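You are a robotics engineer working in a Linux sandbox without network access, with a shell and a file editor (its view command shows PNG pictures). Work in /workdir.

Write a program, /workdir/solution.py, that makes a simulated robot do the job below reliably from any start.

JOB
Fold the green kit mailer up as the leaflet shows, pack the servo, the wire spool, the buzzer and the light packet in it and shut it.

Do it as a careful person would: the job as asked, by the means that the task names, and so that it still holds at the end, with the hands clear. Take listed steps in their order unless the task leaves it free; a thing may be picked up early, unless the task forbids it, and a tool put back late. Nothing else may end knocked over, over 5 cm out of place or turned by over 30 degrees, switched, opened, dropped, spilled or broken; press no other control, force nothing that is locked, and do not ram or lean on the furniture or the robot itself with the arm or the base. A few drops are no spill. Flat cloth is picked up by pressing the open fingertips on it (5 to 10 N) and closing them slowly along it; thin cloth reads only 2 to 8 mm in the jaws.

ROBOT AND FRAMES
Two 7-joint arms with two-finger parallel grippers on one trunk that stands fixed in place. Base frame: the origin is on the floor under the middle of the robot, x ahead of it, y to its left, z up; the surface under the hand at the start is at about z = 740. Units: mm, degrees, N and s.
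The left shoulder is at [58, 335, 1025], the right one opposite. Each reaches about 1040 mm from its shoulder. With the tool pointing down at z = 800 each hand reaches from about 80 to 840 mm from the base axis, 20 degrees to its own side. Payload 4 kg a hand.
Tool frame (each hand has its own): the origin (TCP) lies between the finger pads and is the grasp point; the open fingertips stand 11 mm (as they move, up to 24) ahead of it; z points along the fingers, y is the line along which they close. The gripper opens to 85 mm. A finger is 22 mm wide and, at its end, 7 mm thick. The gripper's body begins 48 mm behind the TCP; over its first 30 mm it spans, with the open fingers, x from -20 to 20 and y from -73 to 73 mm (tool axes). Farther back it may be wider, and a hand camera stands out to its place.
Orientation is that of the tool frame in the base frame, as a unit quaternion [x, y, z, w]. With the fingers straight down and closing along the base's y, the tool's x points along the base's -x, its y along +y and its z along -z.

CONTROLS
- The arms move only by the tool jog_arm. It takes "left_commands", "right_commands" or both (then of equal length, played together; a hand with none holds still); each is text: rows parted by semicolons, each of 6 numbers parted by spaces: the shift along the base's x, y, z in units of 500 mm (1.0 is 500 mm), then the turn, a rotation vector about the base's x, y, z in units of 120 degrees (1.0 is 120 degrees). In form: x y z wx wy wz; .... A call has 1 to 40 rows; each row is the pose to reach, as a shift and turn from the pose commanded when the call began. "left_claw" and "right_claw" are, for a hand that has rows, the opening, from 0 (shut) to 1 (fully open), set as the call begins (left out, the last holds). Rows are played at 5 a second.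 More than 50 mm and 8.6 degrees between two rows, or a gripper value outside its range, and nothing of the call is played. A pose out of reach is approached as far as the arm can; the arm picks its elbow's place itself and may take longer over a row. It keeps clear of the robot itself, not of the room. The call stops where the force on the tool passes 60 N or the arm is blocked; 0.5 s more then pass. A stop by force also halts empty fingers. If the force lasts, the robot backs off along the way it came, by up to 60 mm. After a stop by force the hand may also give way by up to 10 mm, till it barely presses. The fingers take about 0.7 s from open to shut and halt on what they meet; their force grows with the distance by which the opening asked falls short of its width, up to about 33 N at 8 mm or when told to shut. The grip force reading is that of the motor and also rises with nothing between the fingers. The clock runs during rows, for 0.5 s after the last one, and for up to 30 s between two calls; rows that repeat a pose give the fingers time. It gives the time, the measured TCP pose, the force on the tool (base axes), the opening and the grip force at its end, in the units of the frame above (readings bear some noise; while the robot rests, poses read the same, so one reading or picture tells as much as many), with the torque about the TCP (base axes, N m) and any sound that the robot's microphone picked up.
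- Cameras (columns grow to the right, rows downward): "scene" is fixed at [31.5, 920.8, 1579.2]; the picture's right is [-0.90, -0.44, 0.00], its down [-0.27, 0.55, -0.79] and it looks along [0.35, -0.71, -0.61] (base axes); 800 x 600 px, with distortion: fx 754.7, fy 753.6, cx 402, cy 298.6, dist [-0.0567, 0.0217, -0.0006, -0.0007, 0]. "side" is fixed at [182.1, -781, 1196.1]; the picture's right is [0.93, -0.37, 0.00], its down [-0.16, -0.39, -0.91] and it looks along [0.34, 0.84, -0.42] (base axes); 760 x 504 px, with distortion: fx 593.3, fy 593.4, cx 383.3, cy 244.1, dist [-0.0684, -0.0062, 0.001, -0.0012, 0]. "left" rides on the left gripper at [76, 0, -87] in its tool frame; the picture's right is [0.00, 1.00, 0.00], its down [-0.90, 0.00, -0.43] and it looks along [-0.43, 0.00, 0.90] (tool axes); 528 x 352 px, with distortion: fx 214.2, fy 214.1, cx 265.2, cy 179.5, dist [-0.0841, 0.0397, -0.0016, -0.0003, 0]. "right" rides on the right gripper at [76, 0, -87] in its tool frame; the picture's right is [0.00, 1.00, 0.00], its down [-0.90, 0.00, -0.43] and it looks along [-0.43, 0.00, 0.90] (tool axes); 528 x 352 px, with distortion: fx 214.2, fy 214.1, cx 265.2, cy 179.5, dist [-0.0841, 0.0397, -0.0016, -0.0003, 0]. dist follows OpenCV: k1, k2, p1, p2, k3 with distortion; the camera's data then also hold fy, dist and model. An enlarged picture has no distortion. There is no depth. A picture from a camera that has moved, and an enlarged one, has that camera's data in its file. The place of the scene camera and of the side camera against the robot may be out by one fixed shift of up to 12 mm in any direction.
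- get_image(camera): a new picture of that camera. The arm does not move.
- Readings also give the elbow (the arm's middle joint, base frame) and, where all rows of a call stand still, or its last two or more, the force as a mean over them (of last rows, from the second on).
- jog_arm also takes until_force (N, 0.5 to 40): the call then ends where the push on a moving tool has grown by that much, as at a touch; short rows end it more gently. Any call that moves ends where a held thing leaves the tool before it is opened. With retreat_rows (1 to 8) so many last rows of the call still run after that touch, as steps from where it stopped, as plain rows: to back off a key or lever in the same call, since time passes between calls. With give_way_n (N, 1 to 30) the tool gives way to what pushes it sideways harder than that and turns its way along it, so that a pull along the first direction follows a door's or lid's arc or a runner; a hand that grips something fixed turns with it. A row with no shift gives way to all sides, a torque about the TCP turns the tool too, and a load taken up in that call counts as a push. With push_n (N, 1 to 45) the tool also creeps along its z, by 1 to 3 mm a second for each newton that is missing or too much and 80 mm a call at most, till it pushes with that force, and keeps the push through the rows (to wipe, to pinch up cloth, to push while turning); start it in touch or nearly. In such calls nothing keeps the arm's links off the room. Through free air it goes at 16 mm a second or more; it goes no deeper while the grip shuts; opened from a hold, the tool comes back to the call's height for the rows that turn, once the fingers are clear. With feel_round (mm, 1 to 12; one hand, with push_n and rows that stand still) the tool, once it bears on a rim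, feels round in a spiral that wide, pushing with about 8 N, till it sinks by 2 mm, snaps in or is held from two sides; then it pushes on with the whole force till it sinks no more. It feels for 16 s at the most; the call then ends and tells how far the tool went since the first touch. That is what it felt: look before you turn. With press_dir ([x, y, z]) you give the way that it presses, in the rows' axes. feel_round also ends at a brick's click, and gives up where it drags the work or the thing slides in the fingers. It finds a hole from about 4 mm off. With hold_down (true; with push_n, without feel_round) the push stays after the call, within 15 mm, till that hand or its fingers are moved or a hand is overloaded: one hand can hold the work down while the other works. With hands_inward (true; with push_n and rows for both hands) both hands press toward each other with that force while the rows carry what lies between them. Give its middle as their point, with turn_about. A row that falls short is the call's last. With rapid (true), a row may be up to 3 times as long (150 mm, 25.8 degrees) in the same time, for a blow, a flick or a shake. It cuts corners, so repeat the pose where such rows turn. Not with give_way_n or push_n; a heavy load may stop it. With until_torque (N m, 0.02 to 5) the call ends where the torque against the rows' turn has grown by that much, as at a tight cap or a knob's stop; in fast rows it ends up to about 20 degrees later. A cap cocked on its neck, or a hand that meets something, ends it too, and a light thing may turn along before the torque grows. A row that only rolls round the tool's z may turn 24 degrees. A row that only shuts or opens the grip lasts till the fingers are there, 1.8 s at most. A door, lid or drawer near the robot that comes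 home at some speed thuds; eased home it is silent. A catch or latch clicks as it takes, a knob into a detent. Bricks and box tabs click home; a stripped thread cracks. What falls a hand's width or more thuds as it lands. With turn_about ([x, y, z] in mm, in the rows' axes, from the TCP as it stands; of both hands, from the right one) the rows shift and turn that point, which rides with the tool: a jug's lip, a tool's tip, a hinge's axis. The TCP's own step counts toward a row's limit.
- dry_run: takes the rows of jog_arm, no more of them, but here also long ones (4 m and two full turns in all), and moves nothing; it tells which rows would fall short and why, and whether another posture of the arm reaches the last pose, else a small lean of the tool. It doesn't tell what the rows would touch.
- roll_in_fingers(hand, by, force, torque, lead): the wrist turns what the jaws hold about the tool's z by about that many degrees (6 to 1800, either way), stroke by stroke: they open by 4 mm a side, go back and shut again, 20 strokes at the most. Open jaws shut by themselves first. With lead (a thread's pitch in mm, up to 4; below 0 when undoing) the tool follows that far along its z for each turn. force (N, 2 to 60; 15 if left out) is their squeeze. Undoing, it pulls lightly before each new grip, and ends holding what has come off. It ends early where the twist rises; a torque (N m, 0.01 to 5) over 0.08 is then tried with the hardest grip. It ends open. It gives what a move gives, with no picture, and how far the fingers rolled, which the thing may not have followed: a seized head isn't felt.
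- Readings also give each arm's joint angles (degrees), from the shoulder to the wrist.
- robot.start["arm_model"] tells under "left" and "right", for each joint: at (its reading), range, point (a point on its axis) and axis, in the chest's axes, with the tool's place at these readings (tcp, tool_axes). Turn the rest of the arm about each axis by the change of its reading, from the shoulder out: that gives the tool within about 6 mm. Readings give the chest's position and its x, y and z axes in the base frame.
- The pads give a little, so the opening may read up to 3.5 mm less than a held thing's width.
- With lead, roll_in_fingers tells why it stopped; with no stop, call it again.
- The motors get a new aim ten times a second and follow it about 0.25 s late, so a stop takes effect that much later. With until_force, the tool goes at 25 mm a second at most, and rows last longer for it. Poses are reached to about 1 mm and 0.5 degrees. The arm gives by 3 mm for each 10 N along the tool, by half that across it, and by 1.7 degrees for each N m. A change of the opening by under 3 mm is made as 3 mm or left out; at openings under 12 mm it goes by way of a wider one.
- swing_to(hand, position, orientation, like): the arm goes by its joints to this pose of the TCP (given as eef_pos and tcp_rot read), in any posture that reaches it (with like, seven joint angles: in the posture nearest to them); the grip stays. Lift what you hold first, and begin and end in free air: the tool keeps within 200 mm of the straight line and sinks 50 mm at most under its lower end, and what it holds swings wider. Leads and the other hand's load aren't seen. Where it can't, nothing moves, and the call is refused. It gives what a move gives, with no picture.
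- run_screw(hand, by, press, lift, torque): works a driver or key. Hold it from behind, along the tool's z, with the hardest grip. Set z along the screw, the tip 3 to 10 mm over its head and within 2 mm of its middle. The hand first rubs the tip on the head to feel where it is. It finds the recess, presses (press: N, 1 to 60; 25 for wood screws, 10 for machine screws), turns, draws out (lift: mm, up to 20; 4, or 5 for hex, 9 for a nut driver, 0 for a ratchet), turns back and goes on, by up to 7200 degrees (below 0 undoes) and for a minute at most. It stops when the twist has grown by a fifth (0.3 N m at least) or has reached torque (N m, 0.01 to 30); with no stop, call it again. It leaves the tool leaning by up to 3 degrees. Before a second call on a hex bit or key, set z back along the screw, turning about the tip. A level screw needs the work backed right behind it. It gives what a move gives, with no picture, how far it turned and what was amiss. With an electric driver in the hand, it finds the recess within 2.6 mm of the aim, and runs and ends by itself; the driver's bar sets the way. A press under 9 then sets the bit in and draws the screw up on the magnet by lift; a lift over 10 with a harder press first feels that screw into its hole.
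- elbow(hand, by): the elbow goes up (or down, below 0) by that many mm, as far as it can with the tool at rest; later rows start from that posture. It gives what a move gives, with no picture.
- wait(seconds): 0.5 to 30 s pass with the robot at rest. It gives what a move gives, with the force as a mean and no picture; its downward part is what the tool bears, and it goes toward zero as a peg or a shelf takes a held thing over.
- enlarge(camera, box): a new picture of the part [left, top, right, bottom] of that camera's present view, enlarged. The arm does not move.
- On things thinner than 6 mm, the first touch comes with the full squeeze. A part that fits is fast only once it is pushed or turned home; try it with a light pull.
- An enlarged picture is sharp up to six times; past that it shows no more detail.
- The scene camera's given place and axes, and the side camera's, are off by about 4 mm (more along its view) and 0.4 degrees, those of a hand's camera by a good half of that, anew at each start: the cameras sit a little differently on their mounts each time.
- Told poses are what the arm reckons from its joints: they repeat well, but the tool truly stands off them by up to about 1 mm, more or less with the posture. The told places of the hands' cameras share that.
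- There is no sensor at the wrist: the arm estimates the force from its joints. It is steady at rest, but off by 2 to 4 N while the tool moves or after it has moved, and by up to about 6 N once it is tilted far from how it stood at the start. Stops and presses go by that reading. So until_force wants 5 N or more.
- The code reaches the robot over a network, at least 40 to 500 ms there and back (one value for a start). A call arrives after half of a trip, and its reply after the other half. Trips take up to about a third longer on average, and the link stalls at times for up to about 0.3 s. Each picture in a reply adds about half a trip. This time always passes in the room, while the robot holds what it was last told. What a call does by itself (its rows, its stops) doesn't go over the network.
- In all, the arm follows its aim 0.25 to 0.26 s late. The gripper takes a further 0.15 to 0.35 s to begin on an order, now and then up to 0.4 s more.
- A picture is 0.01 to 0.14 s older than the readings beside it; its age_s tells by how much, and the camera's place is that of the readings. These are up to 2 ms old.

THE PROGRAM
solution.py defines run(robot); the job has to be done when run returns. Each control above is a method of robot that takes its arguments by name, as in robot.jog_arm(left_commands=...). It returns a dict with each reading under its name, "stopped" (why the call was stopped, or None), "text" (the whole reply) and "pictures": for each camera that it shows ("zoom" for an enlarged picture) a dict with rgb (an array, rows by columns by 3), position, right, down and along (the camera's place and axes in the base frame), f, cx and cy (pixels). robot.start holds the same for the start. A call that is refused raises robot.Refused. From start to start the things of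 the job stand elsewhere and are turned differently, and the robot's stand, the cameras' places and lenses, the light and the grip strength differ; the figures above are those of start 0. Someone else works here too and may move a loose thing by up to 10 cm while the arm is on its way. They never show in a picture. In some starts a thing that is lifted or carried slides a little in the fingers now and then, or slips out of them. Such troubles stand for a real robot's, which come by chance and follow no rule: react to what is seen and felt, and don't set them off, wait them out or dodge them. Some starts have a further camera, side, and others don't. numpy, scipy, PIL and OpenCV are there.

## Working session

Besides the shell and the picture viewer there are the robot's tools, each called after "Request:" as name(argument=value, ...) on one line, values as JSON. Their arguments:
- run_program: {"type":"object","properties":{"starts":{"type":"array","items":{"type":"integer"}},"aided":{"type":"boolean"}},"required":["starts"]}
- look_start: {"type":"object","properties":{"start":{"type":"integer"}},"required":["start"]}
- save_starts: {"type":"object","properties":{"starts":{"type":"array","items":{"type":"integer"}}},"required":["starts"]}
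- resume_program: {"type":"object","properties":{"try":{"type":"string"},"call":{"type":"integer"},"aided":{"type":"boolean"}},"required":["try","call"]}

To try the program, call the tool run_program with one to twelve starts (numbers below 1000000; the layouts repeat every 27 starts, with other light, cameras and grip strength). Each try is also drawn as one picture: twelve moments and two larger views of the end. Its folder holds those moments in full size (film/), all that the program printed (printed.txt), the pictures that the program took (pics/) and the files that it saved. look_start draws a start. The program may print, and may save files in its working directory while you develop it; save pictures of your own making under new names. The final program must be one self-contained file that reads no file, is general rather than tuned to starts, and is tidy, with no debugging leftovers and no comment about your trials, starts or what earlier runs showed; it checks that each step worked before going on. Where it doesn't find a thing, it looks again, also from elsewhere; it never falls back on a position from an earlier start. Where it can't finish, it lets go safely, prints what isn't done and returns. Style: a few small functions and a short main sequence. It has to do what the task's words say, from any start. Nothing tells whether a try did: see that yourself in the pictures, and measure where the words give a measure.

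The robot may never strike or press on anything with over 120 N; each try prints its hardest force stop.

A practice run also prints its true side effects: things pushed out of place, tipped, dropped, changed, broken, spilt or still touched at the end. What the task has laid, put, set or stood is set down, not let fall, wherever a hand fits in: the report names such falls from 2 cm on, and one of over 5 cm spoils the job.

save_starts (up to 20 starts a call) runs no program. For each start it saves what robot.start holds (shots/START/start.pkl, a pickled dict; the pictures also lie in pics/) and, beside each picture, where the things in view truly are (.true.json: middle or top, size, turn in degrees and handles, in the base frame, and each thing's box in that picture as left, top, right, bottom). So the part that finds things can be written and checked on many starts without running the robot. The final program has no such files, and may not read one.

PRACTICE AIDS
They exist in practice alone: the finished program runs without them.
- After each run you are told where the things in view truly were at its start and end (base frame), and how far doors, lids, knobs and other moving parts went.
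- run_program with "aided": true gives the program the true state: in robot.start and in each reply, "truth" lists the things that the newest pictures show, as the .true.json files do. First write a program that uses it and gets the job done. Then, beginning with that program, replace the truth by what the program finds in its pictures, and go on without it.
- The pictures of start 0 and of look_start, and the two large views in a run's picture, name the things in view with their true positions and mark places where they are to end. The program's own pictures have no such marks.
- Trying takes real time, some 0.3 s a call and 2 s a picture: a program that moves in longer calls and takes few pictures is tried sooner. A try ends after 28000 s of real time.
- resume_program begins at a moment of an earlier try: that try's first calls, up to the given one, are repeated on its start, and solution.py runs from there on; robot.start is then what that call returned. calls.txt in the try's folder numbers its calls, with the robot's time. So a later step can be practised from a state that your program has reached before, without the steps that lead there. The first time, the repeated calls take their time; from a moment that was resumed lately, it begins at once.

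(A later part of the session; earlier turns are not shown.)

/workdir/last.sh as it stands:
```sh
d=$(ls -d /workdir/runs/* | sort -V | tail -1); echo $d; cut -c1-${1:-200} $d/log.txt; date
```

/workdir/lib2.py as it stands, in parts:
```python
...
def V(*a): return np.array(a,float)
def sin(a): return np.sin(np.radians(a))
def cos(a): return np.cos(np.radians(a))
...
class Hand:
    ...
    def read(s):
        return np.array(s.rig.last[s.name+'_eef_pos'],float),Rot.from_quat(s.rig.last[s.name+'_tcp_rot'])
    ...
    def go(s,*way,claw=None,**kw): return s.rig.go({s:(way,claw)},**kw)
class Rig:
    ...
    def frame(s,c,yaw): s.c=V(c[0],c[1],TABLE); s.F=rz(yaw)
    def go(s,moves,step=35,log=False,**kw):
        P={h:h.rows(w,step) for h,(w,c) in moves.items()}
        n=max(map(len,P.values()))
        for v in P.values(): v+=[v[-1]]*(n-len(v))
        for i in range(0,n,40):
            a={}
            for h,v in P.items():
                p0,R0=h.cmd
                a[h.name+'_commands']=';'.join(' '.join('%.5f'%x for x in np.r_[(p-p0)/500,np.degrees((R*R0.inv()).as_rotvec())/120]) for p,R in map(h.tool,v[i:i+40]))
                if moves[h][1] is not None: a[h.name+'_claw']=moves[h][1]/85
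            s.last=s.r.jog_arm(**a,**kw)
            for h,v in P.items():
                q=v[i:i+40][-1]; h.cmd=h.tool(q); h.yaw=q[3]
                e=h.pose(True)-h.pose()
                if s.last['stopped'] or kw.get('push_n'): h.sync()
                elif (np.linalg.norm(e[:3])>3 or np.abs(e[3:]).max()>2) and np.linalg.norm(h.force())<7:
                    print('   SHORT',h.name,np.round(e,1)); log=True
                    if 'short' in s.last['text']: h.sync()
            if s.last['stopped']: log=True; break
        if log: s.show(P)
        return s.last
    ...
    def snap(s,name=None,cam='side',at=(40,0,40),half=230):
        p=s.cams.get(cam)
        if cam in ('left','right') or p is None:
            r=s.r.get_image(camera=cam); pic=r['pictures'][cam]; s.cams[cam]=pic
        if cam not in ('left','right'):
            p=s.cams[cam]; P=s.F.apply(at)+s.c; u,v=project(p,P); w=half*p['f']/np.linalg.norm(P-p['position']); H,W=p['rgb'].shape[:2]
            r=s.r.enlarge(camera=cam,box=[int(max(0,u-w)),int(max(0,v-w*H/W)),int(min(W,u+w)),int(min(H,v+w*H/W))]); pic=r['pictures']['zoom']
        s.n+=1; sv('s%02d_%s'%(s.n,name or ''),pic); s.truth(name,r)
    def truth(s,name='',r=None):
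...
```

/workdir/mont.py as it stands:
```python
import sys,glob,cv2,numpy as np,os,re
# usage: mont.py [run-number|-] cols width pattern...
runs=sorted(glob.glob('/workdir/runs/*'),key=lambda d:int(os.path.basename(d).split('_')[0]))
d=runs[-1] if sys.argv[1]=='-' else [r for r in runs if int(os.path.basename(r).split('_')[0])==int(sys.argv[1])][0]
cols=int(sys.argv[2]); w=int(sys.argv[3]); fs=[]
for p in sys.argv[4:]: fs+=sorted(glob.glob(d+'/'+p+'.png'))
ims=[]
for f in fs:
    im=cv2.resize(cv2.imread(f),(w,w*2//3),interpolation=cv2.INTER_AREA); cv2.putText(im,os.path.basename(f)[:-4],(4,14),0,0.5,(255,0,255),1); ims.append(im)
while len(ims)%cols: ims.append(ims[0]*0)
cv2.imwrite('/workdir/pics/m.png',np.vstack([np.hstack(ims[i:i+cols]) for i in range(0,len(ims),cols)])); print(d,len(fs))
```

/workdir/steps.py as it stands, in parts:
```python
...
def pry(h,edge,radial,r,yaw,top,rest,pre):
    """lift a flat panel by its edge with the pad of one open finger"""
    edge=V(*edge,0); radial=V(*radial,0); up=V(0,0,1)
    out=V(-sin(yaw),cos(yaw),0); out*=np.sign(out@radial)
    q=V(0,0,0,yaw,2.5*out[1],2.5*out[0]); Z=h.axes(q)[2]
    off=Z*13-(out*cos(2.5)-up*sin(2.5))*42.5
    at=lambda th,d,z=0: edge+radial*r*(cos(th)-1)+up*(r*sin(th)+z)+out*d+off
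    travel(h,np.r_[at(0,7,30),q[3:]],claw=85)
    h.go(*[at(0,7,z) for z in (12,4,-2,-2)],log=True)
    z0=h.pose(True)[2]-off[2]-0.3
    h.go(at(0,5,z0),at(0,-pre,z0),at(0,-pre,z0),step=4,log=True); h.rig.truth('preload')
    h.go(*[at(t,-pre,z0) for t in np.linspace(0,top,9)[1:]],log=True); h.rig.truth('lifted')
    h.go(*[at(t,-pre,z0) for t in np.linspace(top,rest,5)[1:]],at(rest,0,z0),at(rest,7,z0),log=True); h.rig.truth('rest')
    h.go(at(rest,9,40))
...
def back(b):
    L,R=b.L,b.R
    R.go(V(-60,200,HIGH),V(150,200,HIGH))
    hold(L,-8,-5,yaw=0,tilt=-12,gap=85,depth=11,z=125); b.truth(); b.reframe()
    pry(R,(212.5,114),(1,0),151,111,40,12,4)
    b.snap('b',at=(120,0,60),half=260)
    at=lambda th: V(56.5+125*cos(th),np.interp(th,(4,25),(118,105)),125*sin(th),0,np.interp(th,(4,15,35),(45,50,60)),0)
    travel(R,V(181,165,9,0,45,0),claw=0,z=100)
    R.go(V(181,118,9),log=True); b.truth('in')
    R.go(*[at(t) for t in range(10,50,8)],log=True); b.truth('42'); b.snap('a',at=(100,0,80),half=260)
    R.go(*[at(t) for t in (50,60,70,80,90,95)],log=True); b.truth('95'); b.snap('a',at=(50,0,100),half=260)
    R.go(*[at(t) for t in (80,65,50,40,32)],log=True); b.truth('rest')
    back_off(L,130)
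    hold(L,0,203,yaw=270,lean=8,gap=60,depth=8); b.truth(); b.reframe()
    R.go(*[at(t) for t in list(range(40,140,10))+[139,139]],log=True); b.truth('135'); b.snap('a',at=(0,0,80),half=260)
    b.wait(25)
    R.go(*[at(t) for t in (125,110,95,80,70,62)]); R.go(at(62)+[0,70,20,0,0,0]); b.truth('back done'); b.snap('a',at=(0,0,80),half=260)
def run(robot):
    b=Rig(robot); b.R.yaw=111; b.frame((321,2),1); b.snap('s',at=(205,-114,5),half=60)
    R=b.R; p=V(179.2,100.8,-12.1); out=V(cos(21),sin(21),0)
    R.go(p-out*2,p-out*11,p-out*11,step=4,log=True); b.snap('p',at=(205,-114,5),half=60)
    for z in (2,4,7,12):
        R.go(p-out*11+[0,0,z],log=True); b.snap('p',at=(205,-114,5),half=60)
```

View /workdir/pics/m.png

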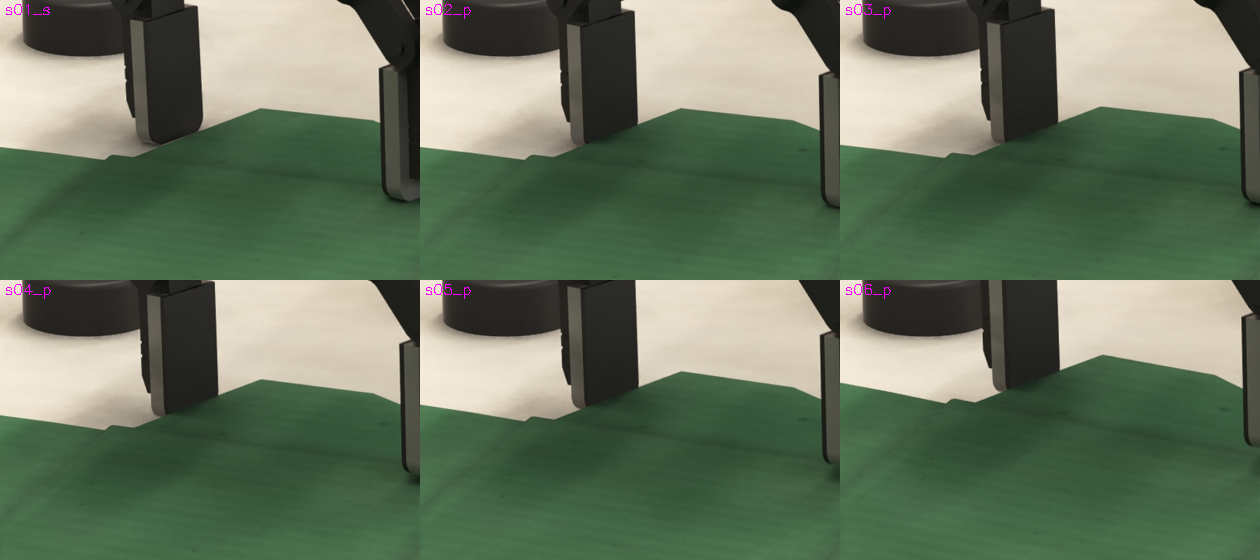

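```bash
cd /workdir; python3 - <<'E'
s=open('steps.py').read()
s=s[:s.index('def run(robot)')]+'''def run(robot):
    b=Rig(robot); b.R.yaw=111; b.frame((321,2),1); b.snap('s',at=(160,-60,30),half=200)
    R=b.R; p=V(179.2,100.8,-12.1); out=V(cos(21),sin(21),0)
    R.go(p-out*2,p-out*11,p-out*11,step=4)
    for t in (4,8,12,16,20,24,28,32,36,40):
        R.go(p-out*11+[151*(cos(t)-1),0,151*sin(t)]); b.truth(str(t))
'''
open('steps.py','w').write(s)
E
sed -i "s/<7:$/<3.5:/" lib2.py; cat lib2.py steps.py > solution.py
```

```text
(no output)
```

Request:
resume_program(try="023_start24", call=30, aided=true)

```text
start 24: the program ran to its end; ended at 105 s after 13 calls; force stops 0; side effects: kit mailer is still touched; kit mailer right dust is still touched; picture: runs/025_start24/film.png
truly, at the start (base frame, mm): green kit mailer middle [317.0, 10.0, 741.0], turned -89.0 degrees; servo middle [415.0, 286.0, 749.0], turned 97.0 degrees; green kit mailer inside top [321.0, 11.0, 743.0], turned -89.0 degrees; wire spool middle [531.0, 265.0, 750.0], turned -140.0 degrees; buzzer middle [606.0, -196.0, 748.0], turned 93.0 degrees; light packet middle [487.0, -267.0, 749.0], turned 116.0 degrees; green kit mailer right lid wing middle [493.0, -97.0, 741.0], turned to 0.0 degrees (shut 90.0, open 0.0); green kit mailer left lid wing middle [490.0, 123.0, 741.0], turned to 0.0 degrees (shut 90.0, open 0.0); green kit mailer right back ear middle [405.0, -108.0, 741.0], turned to 0.0 degrees (shut 90.0, open 0.0); green kit mailer left back ear middle [402.0, 132.0, 741.0], turned to 0.0 degrees (shut 90.0, open 0.0); green kit mailer right inner wall middle [319.0, -189.0, 741.0], turned to 0.0 degrees (shut 90.0, open 0.0); green kit mailer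 right wall top middle [319.0, -154.0, 741.0], turned to 0.0 degrees (shut 90.0, open 0.0); green kit mailer left inner wall middle [314.0, 210.0, 741.0], turned to 0.0 degrees (shut 90.0, open 0.0); green kit mailer right outer wall middle [318.0, -120.0, 741.0], turned to -0.0 degrees (shut 90.0, open 0.0); green kit mailer left wall top middle [314.0, 175.0, 741.0], turned to 0.0 degrees (shut 90.0, open 0.0); green kit mailer lid middle [491.0, 13.0, 741.0], turned to -0.0 degrees (shut 90.0, open 0.0)
truly, at the end (base frame, mm): green kit mailer middle [321.0, 2.0, 741.0], turned -90.0 degrees; servo middle [415.0, 286.0, 749.0], turned 97.0 degrees; green kit mailer inside top [325.0, 2.0, 743.0], turned -90.0 degrees; wire spool middle [531.0, 265.0, 750.0], turned -140.0 degrees; buzzer middle [606.0, -196.0, 748.0], turned 93.0 degrees; light packet middle [487.0, -267.0, 749.0], turned 116.0 degrees; green kit mailer right lid wing middle [473.0, -107.0, 810.0], turned to 6.7 degrees (shut 90.0, open 0.0); green kit mailer front wall middle [260.0, 2.0, 772.0], turned to 81.6 degrees (shut 90.0, open 0.0); green kit mailer back wall middle [405.0, 3.0, 756.0], turned to 27.7 degrees (shut 90.0, open 0.0); green kit mailer lid middle [474.0, 3.0, 808.0], turned to 14.3 degrees (shut 90.0, open 0.0); green kit mailer right back ear middle [405.0, -117.0, 756.0], turned to 0.0 degrees (shut 90.0, open 0.0); green kit mailer tuck flap middle [535.0, 4.0, 863.0], turned to -0.0 degrees (shut 90.0, open 0.0); green kit mailer right outer wall middle [322.0, -128.0, 741.0], turned to 0.0 degrees (shut 90.0, open 0.0); green kit mailer right front ear middle [261.0, -118.0, 771.0], turned to -0.9 degrees (shut 90.0, open 0.0); green kit mailer left outer wall middle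 [320.0, 132.0, 742.0], turned to 0.0 degrees (shut 90.0, open 0.0); green kit mailer left front ear middle [259.0, 122.0, 771.0], turned to -0.9 degrees (shut 90.0, open 0.0)
truly, parts that move: green kit mailer right lid wing turns from 90 (shut) to 0 (open) degrees: 0 at the start, 0 to 7.3 on the way, 6.7 at the end; green kit mailer left lid wing turns from 90 (shut) to 0 (open) degrees: 0 at the start, 0 to 0 on the way, 0 at the end; green kit mailer right back ear turns from 90 (shut) to 0 (open) degrees: 0 at the start, 0 to 0 on the way, 0 at the end; green kit mailer left back ear turns from 90 (shut) to 0 (open) degrees: 0 at the start, 0 to 0 on the way, 0 at the end; green kit mailer right inner wall turns from 90 (shut) to 0 (open) degrees: 0 at the start, 0 to 0 on the way, 0 at the end; green kit mailer right wall top turns from 90 (shut) to 0 (open) degrees: 0 at the start, 0 to 0 on the way, 0 at the end; green kit mailer left inner wall turns from 90 (shut) to 0 (open) degrees: 0 at the start, 0 to 0 on the way, 0 at the end; green kit mailer right outer wall turns from 90 (shut) to 0 (open) degrees: -0 at the start, -0 to -0 on the way, 0 at the end
```

```bash
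cd /workdir; ./last.sh 150
```

```text
/workdir/runs/025_start24
   T s box [321.0, 2.0, 741.0] yaw 1.0 tilt 0; FW 81.6
   T 4 box [321.0, 2.0, 741.0] yaw 1.0 tilt 0; RLW 1.4; FW 81.6; L 1.8; BW 2.0
   T 8 box [321.0, 2.0, 741.0] yaw 1.0 tilt 0; RLW 3.0; FW 81.6; L 4.0; BW 4.4
   T 12 box [321.0, 2.0, 741.0] yaw 1.0 tilt 0; RLW 4.6; FW 81.6; BW 6.8; L 6.0
   T 16 box [321.0, 2.0, 741.0] yaw 1.0 tilt 0; RLW 6.2; FW 81.6; BW 9.1; L 8.0
   T 20 box [321.0, 2.0, 741.0] yaw 1.0 tilt 0; RLW 7.3; FW 81.6; BW 11.6; L 10.2
   T 24 box [321.0, 2.0, 741.0] yaw 0.0 tilt 0; RLW 6.8; FW 81.6; BW 14.0; L 12.4
   T 28 box [321.0, 2.0, 741.0] yaw 0.0 tilt 0; RLW 6.7; FW 81.6; BW 16.7; L 13.5
   SHORT right [ 3.3  0.8 -0.3  0.1  0.  -0.3]
103 r 149.3 97.7 67.6 111 1 2 F[ 3  0 -1] g85 j[ 15  40 -21  96  15  49  27]
   T 32 box [321.0, 2.0, 741.0] yaw 0.0 tilt 0; RLW 6.7; FW 81.6; BW 20.7; L 13.7
   T 36 box [321.0, 2.0, 741.0] yaw 0.0 tilt 0; RLW 6.7; FW 81.6; BW 24.3; L 14.1
   T 40 box [321.0, 2.0, 741.0] yaw 0.0 tilt 0; RLW 6.7; FW 81.6; BW 27.7; L 14.3
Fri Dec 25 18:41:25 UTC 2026
```

```bash
cd /workdir; cp steps_a.py steps.py; sed -i "s/if 'short' in s.last\['text'\]: h.sync()/if h.name+' hand out of reach' in s.last['text']: h.sync()/" lib2.py; sed -i 's/151,111,40,12,4)/151,111,46,12,4)/; s/np.linspace(0,top,9)\[1:\]/np.linspace(0,top,13)[1:]/' steps.py; cat lib2.py steps.py > solution.py
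```

```text
(no output)
```

Request:
resume_program(try="019_start24", call=23, aided=true)

```text
start 24: the program ran to its end; ended at 161 s after 29 calls; force stops 0; side effects: kit mailer left inner is still touched; picture: runs/026_start24/film.png
truly, at the start (base frame, mm): green kit mailer middle [317.0, 10.0, 741.0], turned -89.0 degrees; servo middle [415.0, 286.0, 749.0], turned 97.0 degrees; green kit mailer inside top [321.0, 11.0, 743.0], turned -89.0 degrees; wire spool middle [531.0, 265.0, 750.0], turned -140.0 degrees; buzzer middle [606.0, -196.0, 748.0], turned 93.0 degrees; light packet middle [487.0, -267.0, 749.0], turned 116.0 degrees; green kit mailer right lid wing middle [493.0, -97.0, 741.0], turned to 0.0 degrees (shut 90.0, open 0.0); green kit mailer left lid wing middle [490.0, 123.0, 741.0], turned to 0.0 degrees (shut 90.0, open 0.0); green kit mailer right back ear middle [405.0, -108.0, 741.0], turned to 0.0 degrees (shut 90.0, open 0.0); green kit mailer left back ear middle [402.0, 132.0, 741.0], turned to 0.0 degrees (shut 90.0, open 0.0); green kit mailer right inner wall middle [319.0, -189.0, 741.0], turned to 0.0 degrees (shut 90.0, open 0.0); green kit mailer right wall top middle [319.0, -154.0, 741.0], turned to 0.0 degrees (shut 90.0, open 0.0); green kit mailer left inner wall middle [314.0, 210.0, 741.0], turned to 0.0 degrees (shut 90.0, open 0.0); green kit mailer right outer wall middle [318.0, -120.0, 741.0], turned to -0.0 degrees (shut 90.0, open 0.0); green kit mailer left wall top middle [314.0, 175.0, 741.0], turned to 0.0 degrees (shut 90.0, open 0.0); green kit mailer lid middle [491.0, 13.0, 741.0], turned to -0.0 degrees (shut 90.0, open 0.0)
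truly, at the end (base frame, mm): green kit mailer middle [324.0, 6.0, 742.0], turned -86.0 degrees; servo middle [415.0, 286.0, 749.0], turned 97.0 degrees; green kit mailer inside top [328.0, 6.0, 743.0], turned -86.0 degrees; wire spool middle [531.0, 265.0, 750.0], turned -140.0 degrees; buzzer middle [606.0, -196.0, 748.0], turned 93.0 degrees; light packet middle [487.0, -267.0, 749.0], turned 116.0 degrees; green kit mailer left inner wall middle [309.0, 204.0, 741.0], turned to 0.2 degrees (shut 90.0, open 0.0); green kit mailer left wall top middle [312.0, 170.0, 741.0], turned to -0.0 degrees (shut 90.0, open 0.0); green kit mailer left outer wall middle [314.0, 135.0, 742.0], turned to -0.2 degrees (shut 90.0, open 0.0); green kit mailer left front ear middle [254.0, 121.0, 771.0], turned to -0.9 degrees (shut 90.0, open 0.0); green kit mailer left back ear middle [401.0, 131.0, 747.0], turned to 0.0 degrees (shut 90.0, open 0.0); green kit mailer right lid wing middle [502.0, -90.0, 772.0], turned to 27.8 degrees (shut 90.0, open 0.0); green kit mailer right back ear middle [418.0, -108.0, 747.0], turned to 0.1 degrees (shut 90.0, open 0.0); green kit mailer right inner wall middle [338.0, -193.0, 742.0], turned to -0.0 degrees (shut 90.0, open 0.0); green kit mailer right wall top middle [335.0, -159.0, 742.0], turned to 0.6 degrees (shut 90.0, open 0.0); green kit mailer left lid wing middle [489.0, 128.0, 761.0], turned to -0.0 degrees (shut 90.0, open 0.0)
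truly, parts that move: green kit mailer right lid wing turns from 90 (shut) to 0 (open) degrees: 0 at the start, 0 to 45.7 on the way, 27.8 at the end; green kit mailer left lid wing turns from 90 (shut) to 0 (open) degrees: 0 at the start, 0 to 0 on the way, -0 at the end; green kit mailer right back ear turns from 90 (shut) to 0 (open) degrees: 0 at the start, 0 to 0.1 on the way, 0.1 at the end; green kit mailer left back ear turns from 90 (shut) to 0 (open) degrees: 0 at the start, 0 to 0 on the way, 0 at the end; green kit mailer right inner wall turns from 90 (shut) to 0 (open) degrees: 0 at the start, 0 to 0 on the way, -0 at the end; green kit mailer right wall top turns from 90 (shut) to 0 (open) degrees: 0 at the start, 0 to 0.7 on the way, 0.6 at the end; green kit mailer left inner wall turns from 90 (shut) to 0 (open) degrees: 0 at the start, 0 to 0.2 on the way, 0.2 at the end; green kit mailer right outer wall turns from 90 (shut) to 0 (open) degrees: -0 at the start, -0 to 0.2 on the way, 0.1 at the end
```

```bash
cd /workdir; ./last.sh 150; python3 mont.py - 3 420 's0[2-9]*'
```

```text
/workdir/runs/026_start24
   T s box [321.0, 2.0, 742.0] yaw 1.0 tilt 0; FW 81.7
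85 l -6.1 -6.0 -8.8 -0 -0 -12 F[-6  6 27] g86 j[ 46  42 -20 118  58  28  64]
   T  box [321.0, 2.0, 741.0] yaw 1.0 tilt 0; FW 81.6
93 r 179.1 100.4 -11.5 111 1 2 F[-1 -2  4] g85 j[ 16  50 -18  93  18  42  28]
95 r 173.1 98.4 -10.8 111 1 2 F[ 6  2 -1] g85 j[ 16  49 -18  94  18  41  27]
   T preload box [321.0, 2.0, 741.0] yaw 1.0 tilt 0; FW 81.6
98 r 126.2 97.6 99.0 112 1 2 F[6 0 1] g85 j[ 15  35 -22  98  14  51  26]
   T lifted box [321.0, 2.0, 741.0] yaw 1.0 tilt 0; RLW 7.5; FW 81.6; BW 34.7; L 13.7
100 r 175.6 100.3 19.9 111 1 2 F[-2 -3 -1] g85 j[ 15  47 -20  92  17  46  29]
   T rest box [321.0, 2.0, 741.0] yaw 1.0 tilt 0; RLW 1.3; FW 81.6; BW 9.8
   T b box [321.0, 2.0, 741.0] yaw 1.0 tilt 0; FW 81.6; RLW 1.3; BW 9.8
108 r 181.6 117.4 9.0 0 45 -0 F[ 0 -1 -2] g0 j[-40  78 -66 105  41  31 151]
   T in box [323.0, 6.0, 741.0] yaw 4.0 tilt 0; RLW 6.6; FW 81.5; BW 16.0
110 r 150.3 104.7 84.3 0 60 -0 F[ 1 -2 -2] g0 j[-49  86 -77 110  36  32 156]
   T 42 box [324.0, 6.0, 741.0] yaw 4.0 tilt 0; RLW 45.7; FW 81.5; BW 34.9; L 5.8
   T a box [324.0, 6.0, 741.0] yaw 4.0 tilt 0; RLW 45.7; FW 81.5; BW 34.8; L 6.0
112 r 45.4 105.1 125.2 0 60 -0 F[ 0 -3 -3] g0 j[-56  78 -77 130  37  21 149]
   T 95 box [324.0, 6.0, 741.0] yaw 4.0 tilt 0; FW 81.5; BW 9.3
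   T a box [324.0, 6.0, 741.0] yaw 4.0 tilt 0; FW 81.5; BW 9.3
114 r 162.6 104.6 65.6 0 59 -0 F[-1 -4 -2] g0 j[-48  87 -76 107  37  33 157]
   T rest box [324.0, 6.0, 741.0] yaw 4.0 tilt 0; FW 81.5; RLW 27.8; BW 9.3; L -1.7
116 l -17.3 -4.9 49.9 -0 0 -12 F[0 0 0] g85 j[ 42  34 -28 118  49  36  72] stopped in row 3 (left hand): the held thing left the tool; the commanded p
128 l 0.3 202.2 -1.9 270 8 -0 F[-1  3 22] g61 j[ 12  33  -7 140 -33   6 -76]
   T  box [324.0, 6.0, 742.0] yaw 4.0 tilt 0; RLW 27.8; L -1.4; BW 10.1
132 r -38.0 104.7 82.5 0 60 -0 F[-1 -5 -2] g0 j[-56  79 -65 140  46  10 150]
   T 135 box [324.0, 6.0, 742.0] yaw 4.0 tilt 0; FW 81.4
   T a box [324.0, 6.0, 742.0] yaw 4.0 tilt 0; FW 81.4
   T back done box [324.0, 6.0, 742.0] yaw 4.0 tilt 0; RLW 27.8
   T a box [324.0, 6.0, 742.0] yaw 4.0 tilt 0; RLW 27.8
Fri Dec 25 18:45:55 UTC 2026
/workdir/runs/026_start24 5
```

View /workdir/pics/m.png

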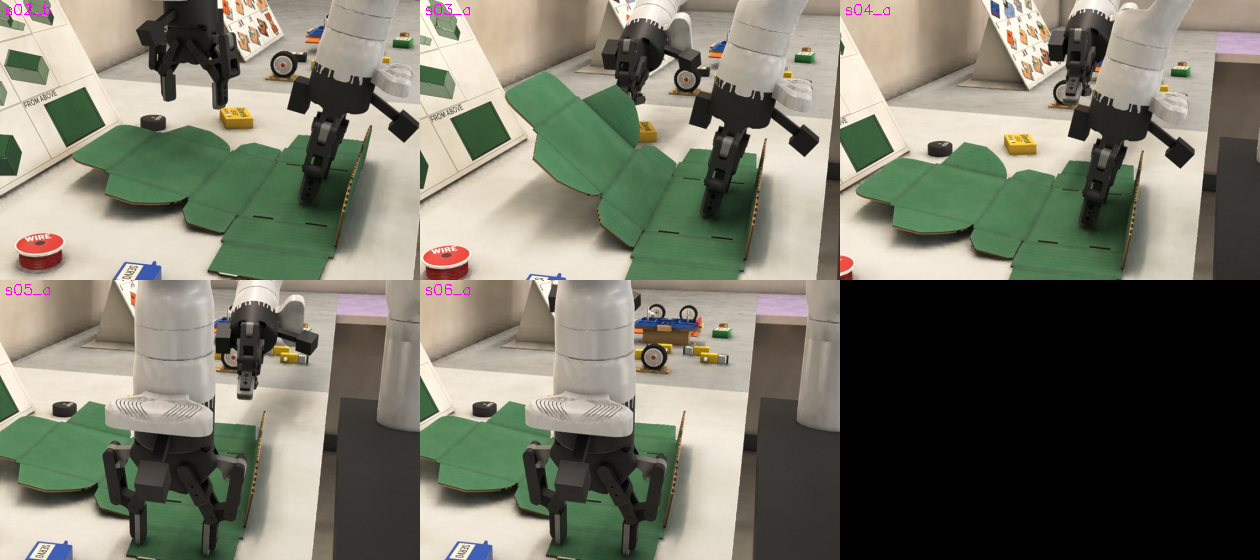

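```bash
cd /workdir && ls && cat lib2.py && cat steps.py
```

```text
last.sh
lib0.py
lib1.py
lib2.py
mont.py
ortho.py
pics
runs
shots
solution.py
start0
steps.py
steps_a.py
t_truth.py
import numpy as np, cv2, pickle, json
from scipy.spatial.transform import Rotation as Rot
np.set_printoptions(suppress=True,linewidth=200)
def print(*a):
    open('log.txt','a').write(' '.join(str(x) for x in a)+'\n')
DOWN=Rot.from_quat([0,1,0,0]); TABLE=740.; TIP=24.
def sv(n,p):
    cv2.imwrite(n+'.png',p['rgb'][:,:,::-1]); pickle.dump(p,open(n+'.pkl','wb'))
def project(p,P):
    d=np.asarray(P,float)-np.array(p['position']); z=d@np.array(p['along']); x=d@np.array(p['right'])/z; y=d@np.array(p['down'])/z
    if p.get('dist') is not None:
        k1,k2,p1,p2,k3=p['dist']; r2=x*x+y*y; g=1+k1*r2+k2*r2**2+k3*r2**3
        x,y=x*g+2*p1*x*y+p2*(r2+2*x*x), y*g+p1*(r2+2*y*y)+2*p2*x*y
    return np.stack([p['f']*x+p['cx'],p.get('fy',p['f'])*y+p['cy']],-1)
def V(*a): return np.array(a,float)
def sin(a): return np.sin(np.radians(a))
def cos(a): return np.cos(np.radians(a))
def rz(a): return Rot.from_euler('z',a,degrees=True)
class Hand:
    """pose = (u, w, z, yaw, lean, tilt): closed fingertip in the box frame, w toward the hand's own side"""
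    def __init__(s,rig,name):
        s.rig=rig; s.name=name; s.side=1 if name=='left' else -1; s.yaw=0; s.sync()
        j7=rig.last[name+'_joint angles'][6]
        if j7<20 and s.yaw<60: s.yaw+=0
    def read(s):
        return np.array(s.rig.last[s.name+'_eef_pos'],float),Rot.from_quat(s.rig.last[s.name+'_tcp_rot'])
    def sync(s): s.cmd=s.read()
    def turn(s,q): return Rot.from_euler('zyx',[s.side*q[3],q[5],-s.side*q[4]],degrees=True)
    def tool(s,q):
        R=s.rig.F*s.turn(q)*DOWN
        return s.rig.F.apply([q[0],s.side*q[1],q[2]])+s.rig.c-R.apply([0,0,TIP]),R
    def pose(s,true=False):
        p,R=s.read() if true else s.cmd
        t=s.rig.F.inv().apply(p+R.apply([0,0,TIP])-s.rig.c)
        yaw,tilt,lean=(s.rig.F.inv()*R*DOWN.inv()).as_euler('zyx',degrees=True)
        yaw=s.yaw+(s.side*yaw-s.yaw+180)%360-180
        return V(t[0],s.side*t[1],t[2],yaw,-s.side*lean,tilt)
    def axes(s,q):
        """tool x,y,z in the hand's mirrored box frame"""
        return (Rot.from_euler('zyx',[q[3],q[5],-q[4]],degrees=True)*DOWN).as_matrix().T
    def force(s):
        f=s.rig.F.inv().apply(s.rig.last.get(s.name+'_mean force',s.rig.last[s.name+'_force'])); return f*[1,s.side,1]
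    def rows(s,way,step):
        p=s.pose(); out=[]
        for w in way:
            q=np.r_[w,p[len(w):]].astype(float); d=q-p
            n=max(1,int(np.ceil(max(np.linalg.norm(d[:3])/step,np.abs(d[3:]).sum()/8)-1e-6)))
            out+=[p+d*k/n for k in range(1,n+1)]; p=q
        return out
    def go(s,*way,claw=None,**kw): return s.rig.go({s:(way,claw)},**kw)
class Rig:
    def __init__(s,robot):
        s.r=robot; s.last=robot.start; s.frame((400,0),0)
        s.L=Hand(s,'left'); s.R=Hand(s,'right'); s.cams=dict(robot.start.get('pictures',{})); s.n=0; s.ang={}; s.items={}
    def frame(s,c,yaw): s.c=V(c[0],c[1],TABLE); s.F=rz(yaw)
    def go(s,moves,step=35,log=False,**kw):
        P={h:h.rows(w,step) for h,(w,c) in moves.items()}
        n=max(map(len,P.values()))
        for v in P.values(): v+=[v[-1]]*(n-len(v))
        for i in range(0,n,40):
            a={}
            for h,v in P.items():
                p0,R0=h.cmd
                a[h.name+'_commands']=';'.join(' '.join('%.5f'%x for x in np.r_[(p-p0)/500,np.degrees((R*R0.inv()).as_rotvec())/120]) for p,R in map(h.tool,v[i:i+40]))
                if moves[h][1] is not None: a[h.name+'_claw']=moves[h][1]/85
            s.last=s.r.jog_arm(**a,**kw)
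            for h,v in P.items():
                q=v[i:i+40][-1]; h.cmd=h.tool(q); h.yaw=q[3]
                e=h.pose(True)-h.pose()
                if s.last['stopped'] or kw.get('push_n'): h.sync()
                elif (np.linalg.norm(e[:3])>3 or np.abs(e[3:]).max()>2) and np.linalg.norm(h.force())<3.5:
                    print('   SHORT',h.name,np.round(e,1)); log=True
                    if h.name+' hand out of reach' in s.last['text']: h.sync()
            if s.last['stopped']: log=True; break
        if log: s.show(P)
        return s.last
    def show(s,hs=None):
        extra=[l for l in s.last['text'].split('\n') if not l.startswith(('left_','right_','chest','time_s')) and 'joints allow' not in l and 'stops so far' not in l]
        print('%.0f'%s.last['time_s'],*['%s %s F%s g%.0f j%s'%(h.name[0],' '.join('%.1f'%x if i<3 else '%.0f'%x for i,x in enumerate(h.pose(True))),np.round(h.force()).astype(int),s.last[h.name+'_finger_gap'],np.round(s.last[h.name+'_joint angles']).astype(int)) for h in hs or (s.L,s.R)],*[e[:200] for e in extra])
    def wait(s,t=0.5): s.last=s.r.wait(seconds=t)
    def snap(s,name=None,cam='side',at=(40,0,40),half=230):
        p=s.cams.get(cam)
        if cam in ('left','right') or p is None:
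            r=s.r.get_image(camera=cam); pic=r['pictures'][cam]; s.cams[cam]=pic
        if cam not in ('left','right'):
            p=s.cams[cam]; P=s.F.apply(at)+s.c; u,v=project(p,P); w=half*p['f']/np.linalg.norm(P-p['position']); H,W=p['rgb'].shape[:2]
            r=s.r.enlarge(camera=cam,box=[int(max(0,u-w)),int(max(0,v-w*H/W)),int(min(W,u+w)),int(min(H,v+w*H/W))]); pic=r['pictures']['zoom']
        s.n+=1; sv('s%02d_%s'%(s.n,name or ''),pic); s.truth(name,r)
    def truth(s,name='',r=None):
        o=[]
        for t in (r or s.last).get('truth') or []:
            n=t['name']
            if n=='green kit mailer': s.box=t; o.insert(0,'box %s yaw %s tilt %s'%(t['centre'],t['yaw']+90,t['tilt']))
            elif n.startswith('green') and 'now' in t:
                k=''.join(w[0] for w in n.split()[3:]).upper(); s.ang[k]=t['now']
                if abs(t['now'])>1: o.append('%s %.1f'%(k,t['now']))
            elif 'centre' in t: s.items[n]=t
        print('   T',name,'; '.join(o))
    def reframe(s): s.frame(s.box['centre'],s.box['yaw']+90)
HIGH=150
def travel(h,q,claw=None,z=HIGH,log=False):
    p=h.pose(); q=np.r_[q,p[len(q):]]
    z=max(z,q[2])
    h.go(V(p[0],p[1],max(z,p[2])),np.r_[q[:2],z,q[3:]],q,claw=claw,log=log)
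def hold(h,u,w,yaw=0,lean=0,tilt=0,gap=0,depth=11,bias=(0,0),z=HIGH):
    q=V(u,w,0,yaw,lean,tilt); X,Y,Z=h.axes(q)
    P=V(u,w,2.7+abs(X[2])*11+abs(Y[2])*(5+gap/2))+Z*short(gap)
    travel(h,np.r_[P-Z*70,q[3:]],claw=gap,z=z)
    d=V(bias[0],bias[1],-depth)+V(Z[0],Z[1],0)*depth*0.55
    h.go(P-Z*12,P-Z*2,P+d/2,P+d,P+d,log=True)
def short(gap): return 13*(gap/85)**2.3
def back_off(h,d=70,claw=None):
    p=h.pose(True); Z=h.axes(p)[2]; h.go(p[:3]-Z*6,p[:3]-Z*d,claw=claw)
def straighten(b,x,y,yaw):
    hs=(b.L,b.R)
    b.go({h:([V(0,150,120,0,0,0),V(0,150,15)],0) for h in hs})
    b.go({h:([V(0,150,4),V(0,150,-3),V(0,150,-3)],0) for h in hs},log=True)
    d=b.F.inv().apply(V(x,y,TABLE)-b.c); a=yaw-b.F.as_rotvec(degrees=True)[2]
    n=int(max(abs(a)/3,np.linalg.norm(d)/15))+1
    def at(h,t):
        p=d*t+rz(a*t).apply([0,150*h.side,0]); return V(p[0],p[1]*h.side,-3,h.side*a*t)
    b.go({h:([at(h,k/n) for k in range(1,n+1)]+[at(h,1)],0) for h in hs},log=True)
    b.go({h:([at(h,1)+[0,0,10,0],at(h,1)+[0,0,150,0]],0) for h in hs})
    b.truth('straight'); b.reframe()
def pry(h,edge,radial,r,yaw,top,rest,pre):
    """lift a flat panel by its edge with the pad of one open finger"""
    edge=V(*edge,0); radial=V(*radial,0); up=V(0,0,1)
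    out=V(-sin(yaw),cos(yaw),0); out*=np.sign(out@radial)
    q=V(0,0,0,yaw,2.5*out[1],2.5*out[0]); Z=h.axes(q)[2]
    off=Z*13-(out*cos(2.5)-up*sin(2.5))*42.5
    at=lambda th,d,z=0: edge+radial*r*(cos(th)-1)+up*(r*sin(th)+z)+out*d+off
    travel(h,np.r_[at(0,7,30),q[3:]],claw=85)
    h.go(*[at(0,7,z) for z in (12,4,-2,-2)],log=True)
    z0=h.pose(True)[2]-off[2]-0.3
    h.go(at(0,5,z0),at(0,-pre,z0),at(0,-pre,z0),step=4,log=True); h.rig.truth('preload')
    h.go(*[at(t,-pre,z0) for t in np.linspace(0,top,13)[1:]],log=True); h.rig.truth('lifted')
    h.go(*[at(t,-pre,z0) for t in np.linspace(top,rest,5)[1:]],at(rest,0,z0),at(rest,7,z0),log=True); h.rig.truth('rest')
    h.go(at(rest,9,40))
def front(b):
    L,R=b.L,b.R; w=25
    R.go(V(-80,150,HIGH))
    hold(L,14,15,yaw=180,tilt=25,gap=85,depth=13,bias=(-2,0)); b.truth(); b.reframe()
    pry(R,(-120,w),(-1,0),63.5,90,30,12,7)
    b.reframe()
    R.go(V(-142,w,45,0,0,-8),claw=0)
    def at(th):
        if th<=90: return V(-56.5-(63.5-3)*cos(th)-12.4,w,max(3,63.5*sin(th)-12))
        return V(-56.5-51*cos(th)-1.4*sin(th)-11,w,51*sin(th)-1.4*cos(th))
    R.go(V(-140,w,3),*[at(t) for t in (13,20,28,36,45,55,65,77,90)],step=10,log=True); b.truth('90')
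    R.go(*[at(t) for t in (100,110,120,130,137,140,140)],log=True); b.truth('135'); b.snap('f',at=(-20,0,60),half=220)
    b.wait(25)
    R.go(*[at(t) for t in (125,110,95,80,68)],V(-110,w,50),V(-110,w,HIGH)); b.truth('front done')
    back_off(L,120); b.truth(); b.reframe()
def back(b):
    L,R=b.L,b.R
    R.go(V(-60,200,HIGH),V(150,200,HIGH))
    hold(L,-8,-5,yaw=0,tilt=-12,gap=85,depth=11,z=125); b.truth(); b.reframe()
    pry(R,(212.5,114),(1,0),151,111,46,12,4)
    b.snap('b',at=(120,0,60),half=260)
    at=lambda th: V(56.5+125*cos(th),np.interp(th,(4,25),(118,105)),125*sin(th),0,np.interp(th,(4,15,35),(45,50,60)),0)
    travel(R,V(181,165,9,0,45,0),claw=0,z=100)
    R.go(V(181,118,9),log=True); b.truth('in')
    R.go(*[at(t) for t in range(10,50,8)],log=True); b.truth('42'); b.snap('a',at=(100,0,80),half=260)
    R.go(*[at(t) for t in (50,60,70,80,90,95)],log=True); b.truth('95'); b.snap('a',at=(50,0,100),half=260)
    R.go(*[at(t) for t in (80,65,50,40,32)],log=True); b.truth('rest')
    back_off(L,130)
    hold(L,0,203,yaw=270,lean=8,gap=60,depth=8); b.truth(); b.reframe()
    R.go(*[at(t) for t in list(range(40,140,10))+[139,139]],log=True); b.truth('135'); b.snap('a',at=(0,0,80),half=260)
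    b.wait(25)
    R.go(*[at(t) for t in (125,110,95,80,70,62)]); R.go(at(62)+[0,70,20,0,0,0]); b.truth('back done'); b.snap('a',at=(0,0,80),half=260)
def run(robot):
    b=Rig(robot); b.L.yaw=180; b.snap('s',at=(60,0,30),half=300); b.reframe()
    back(b)
```

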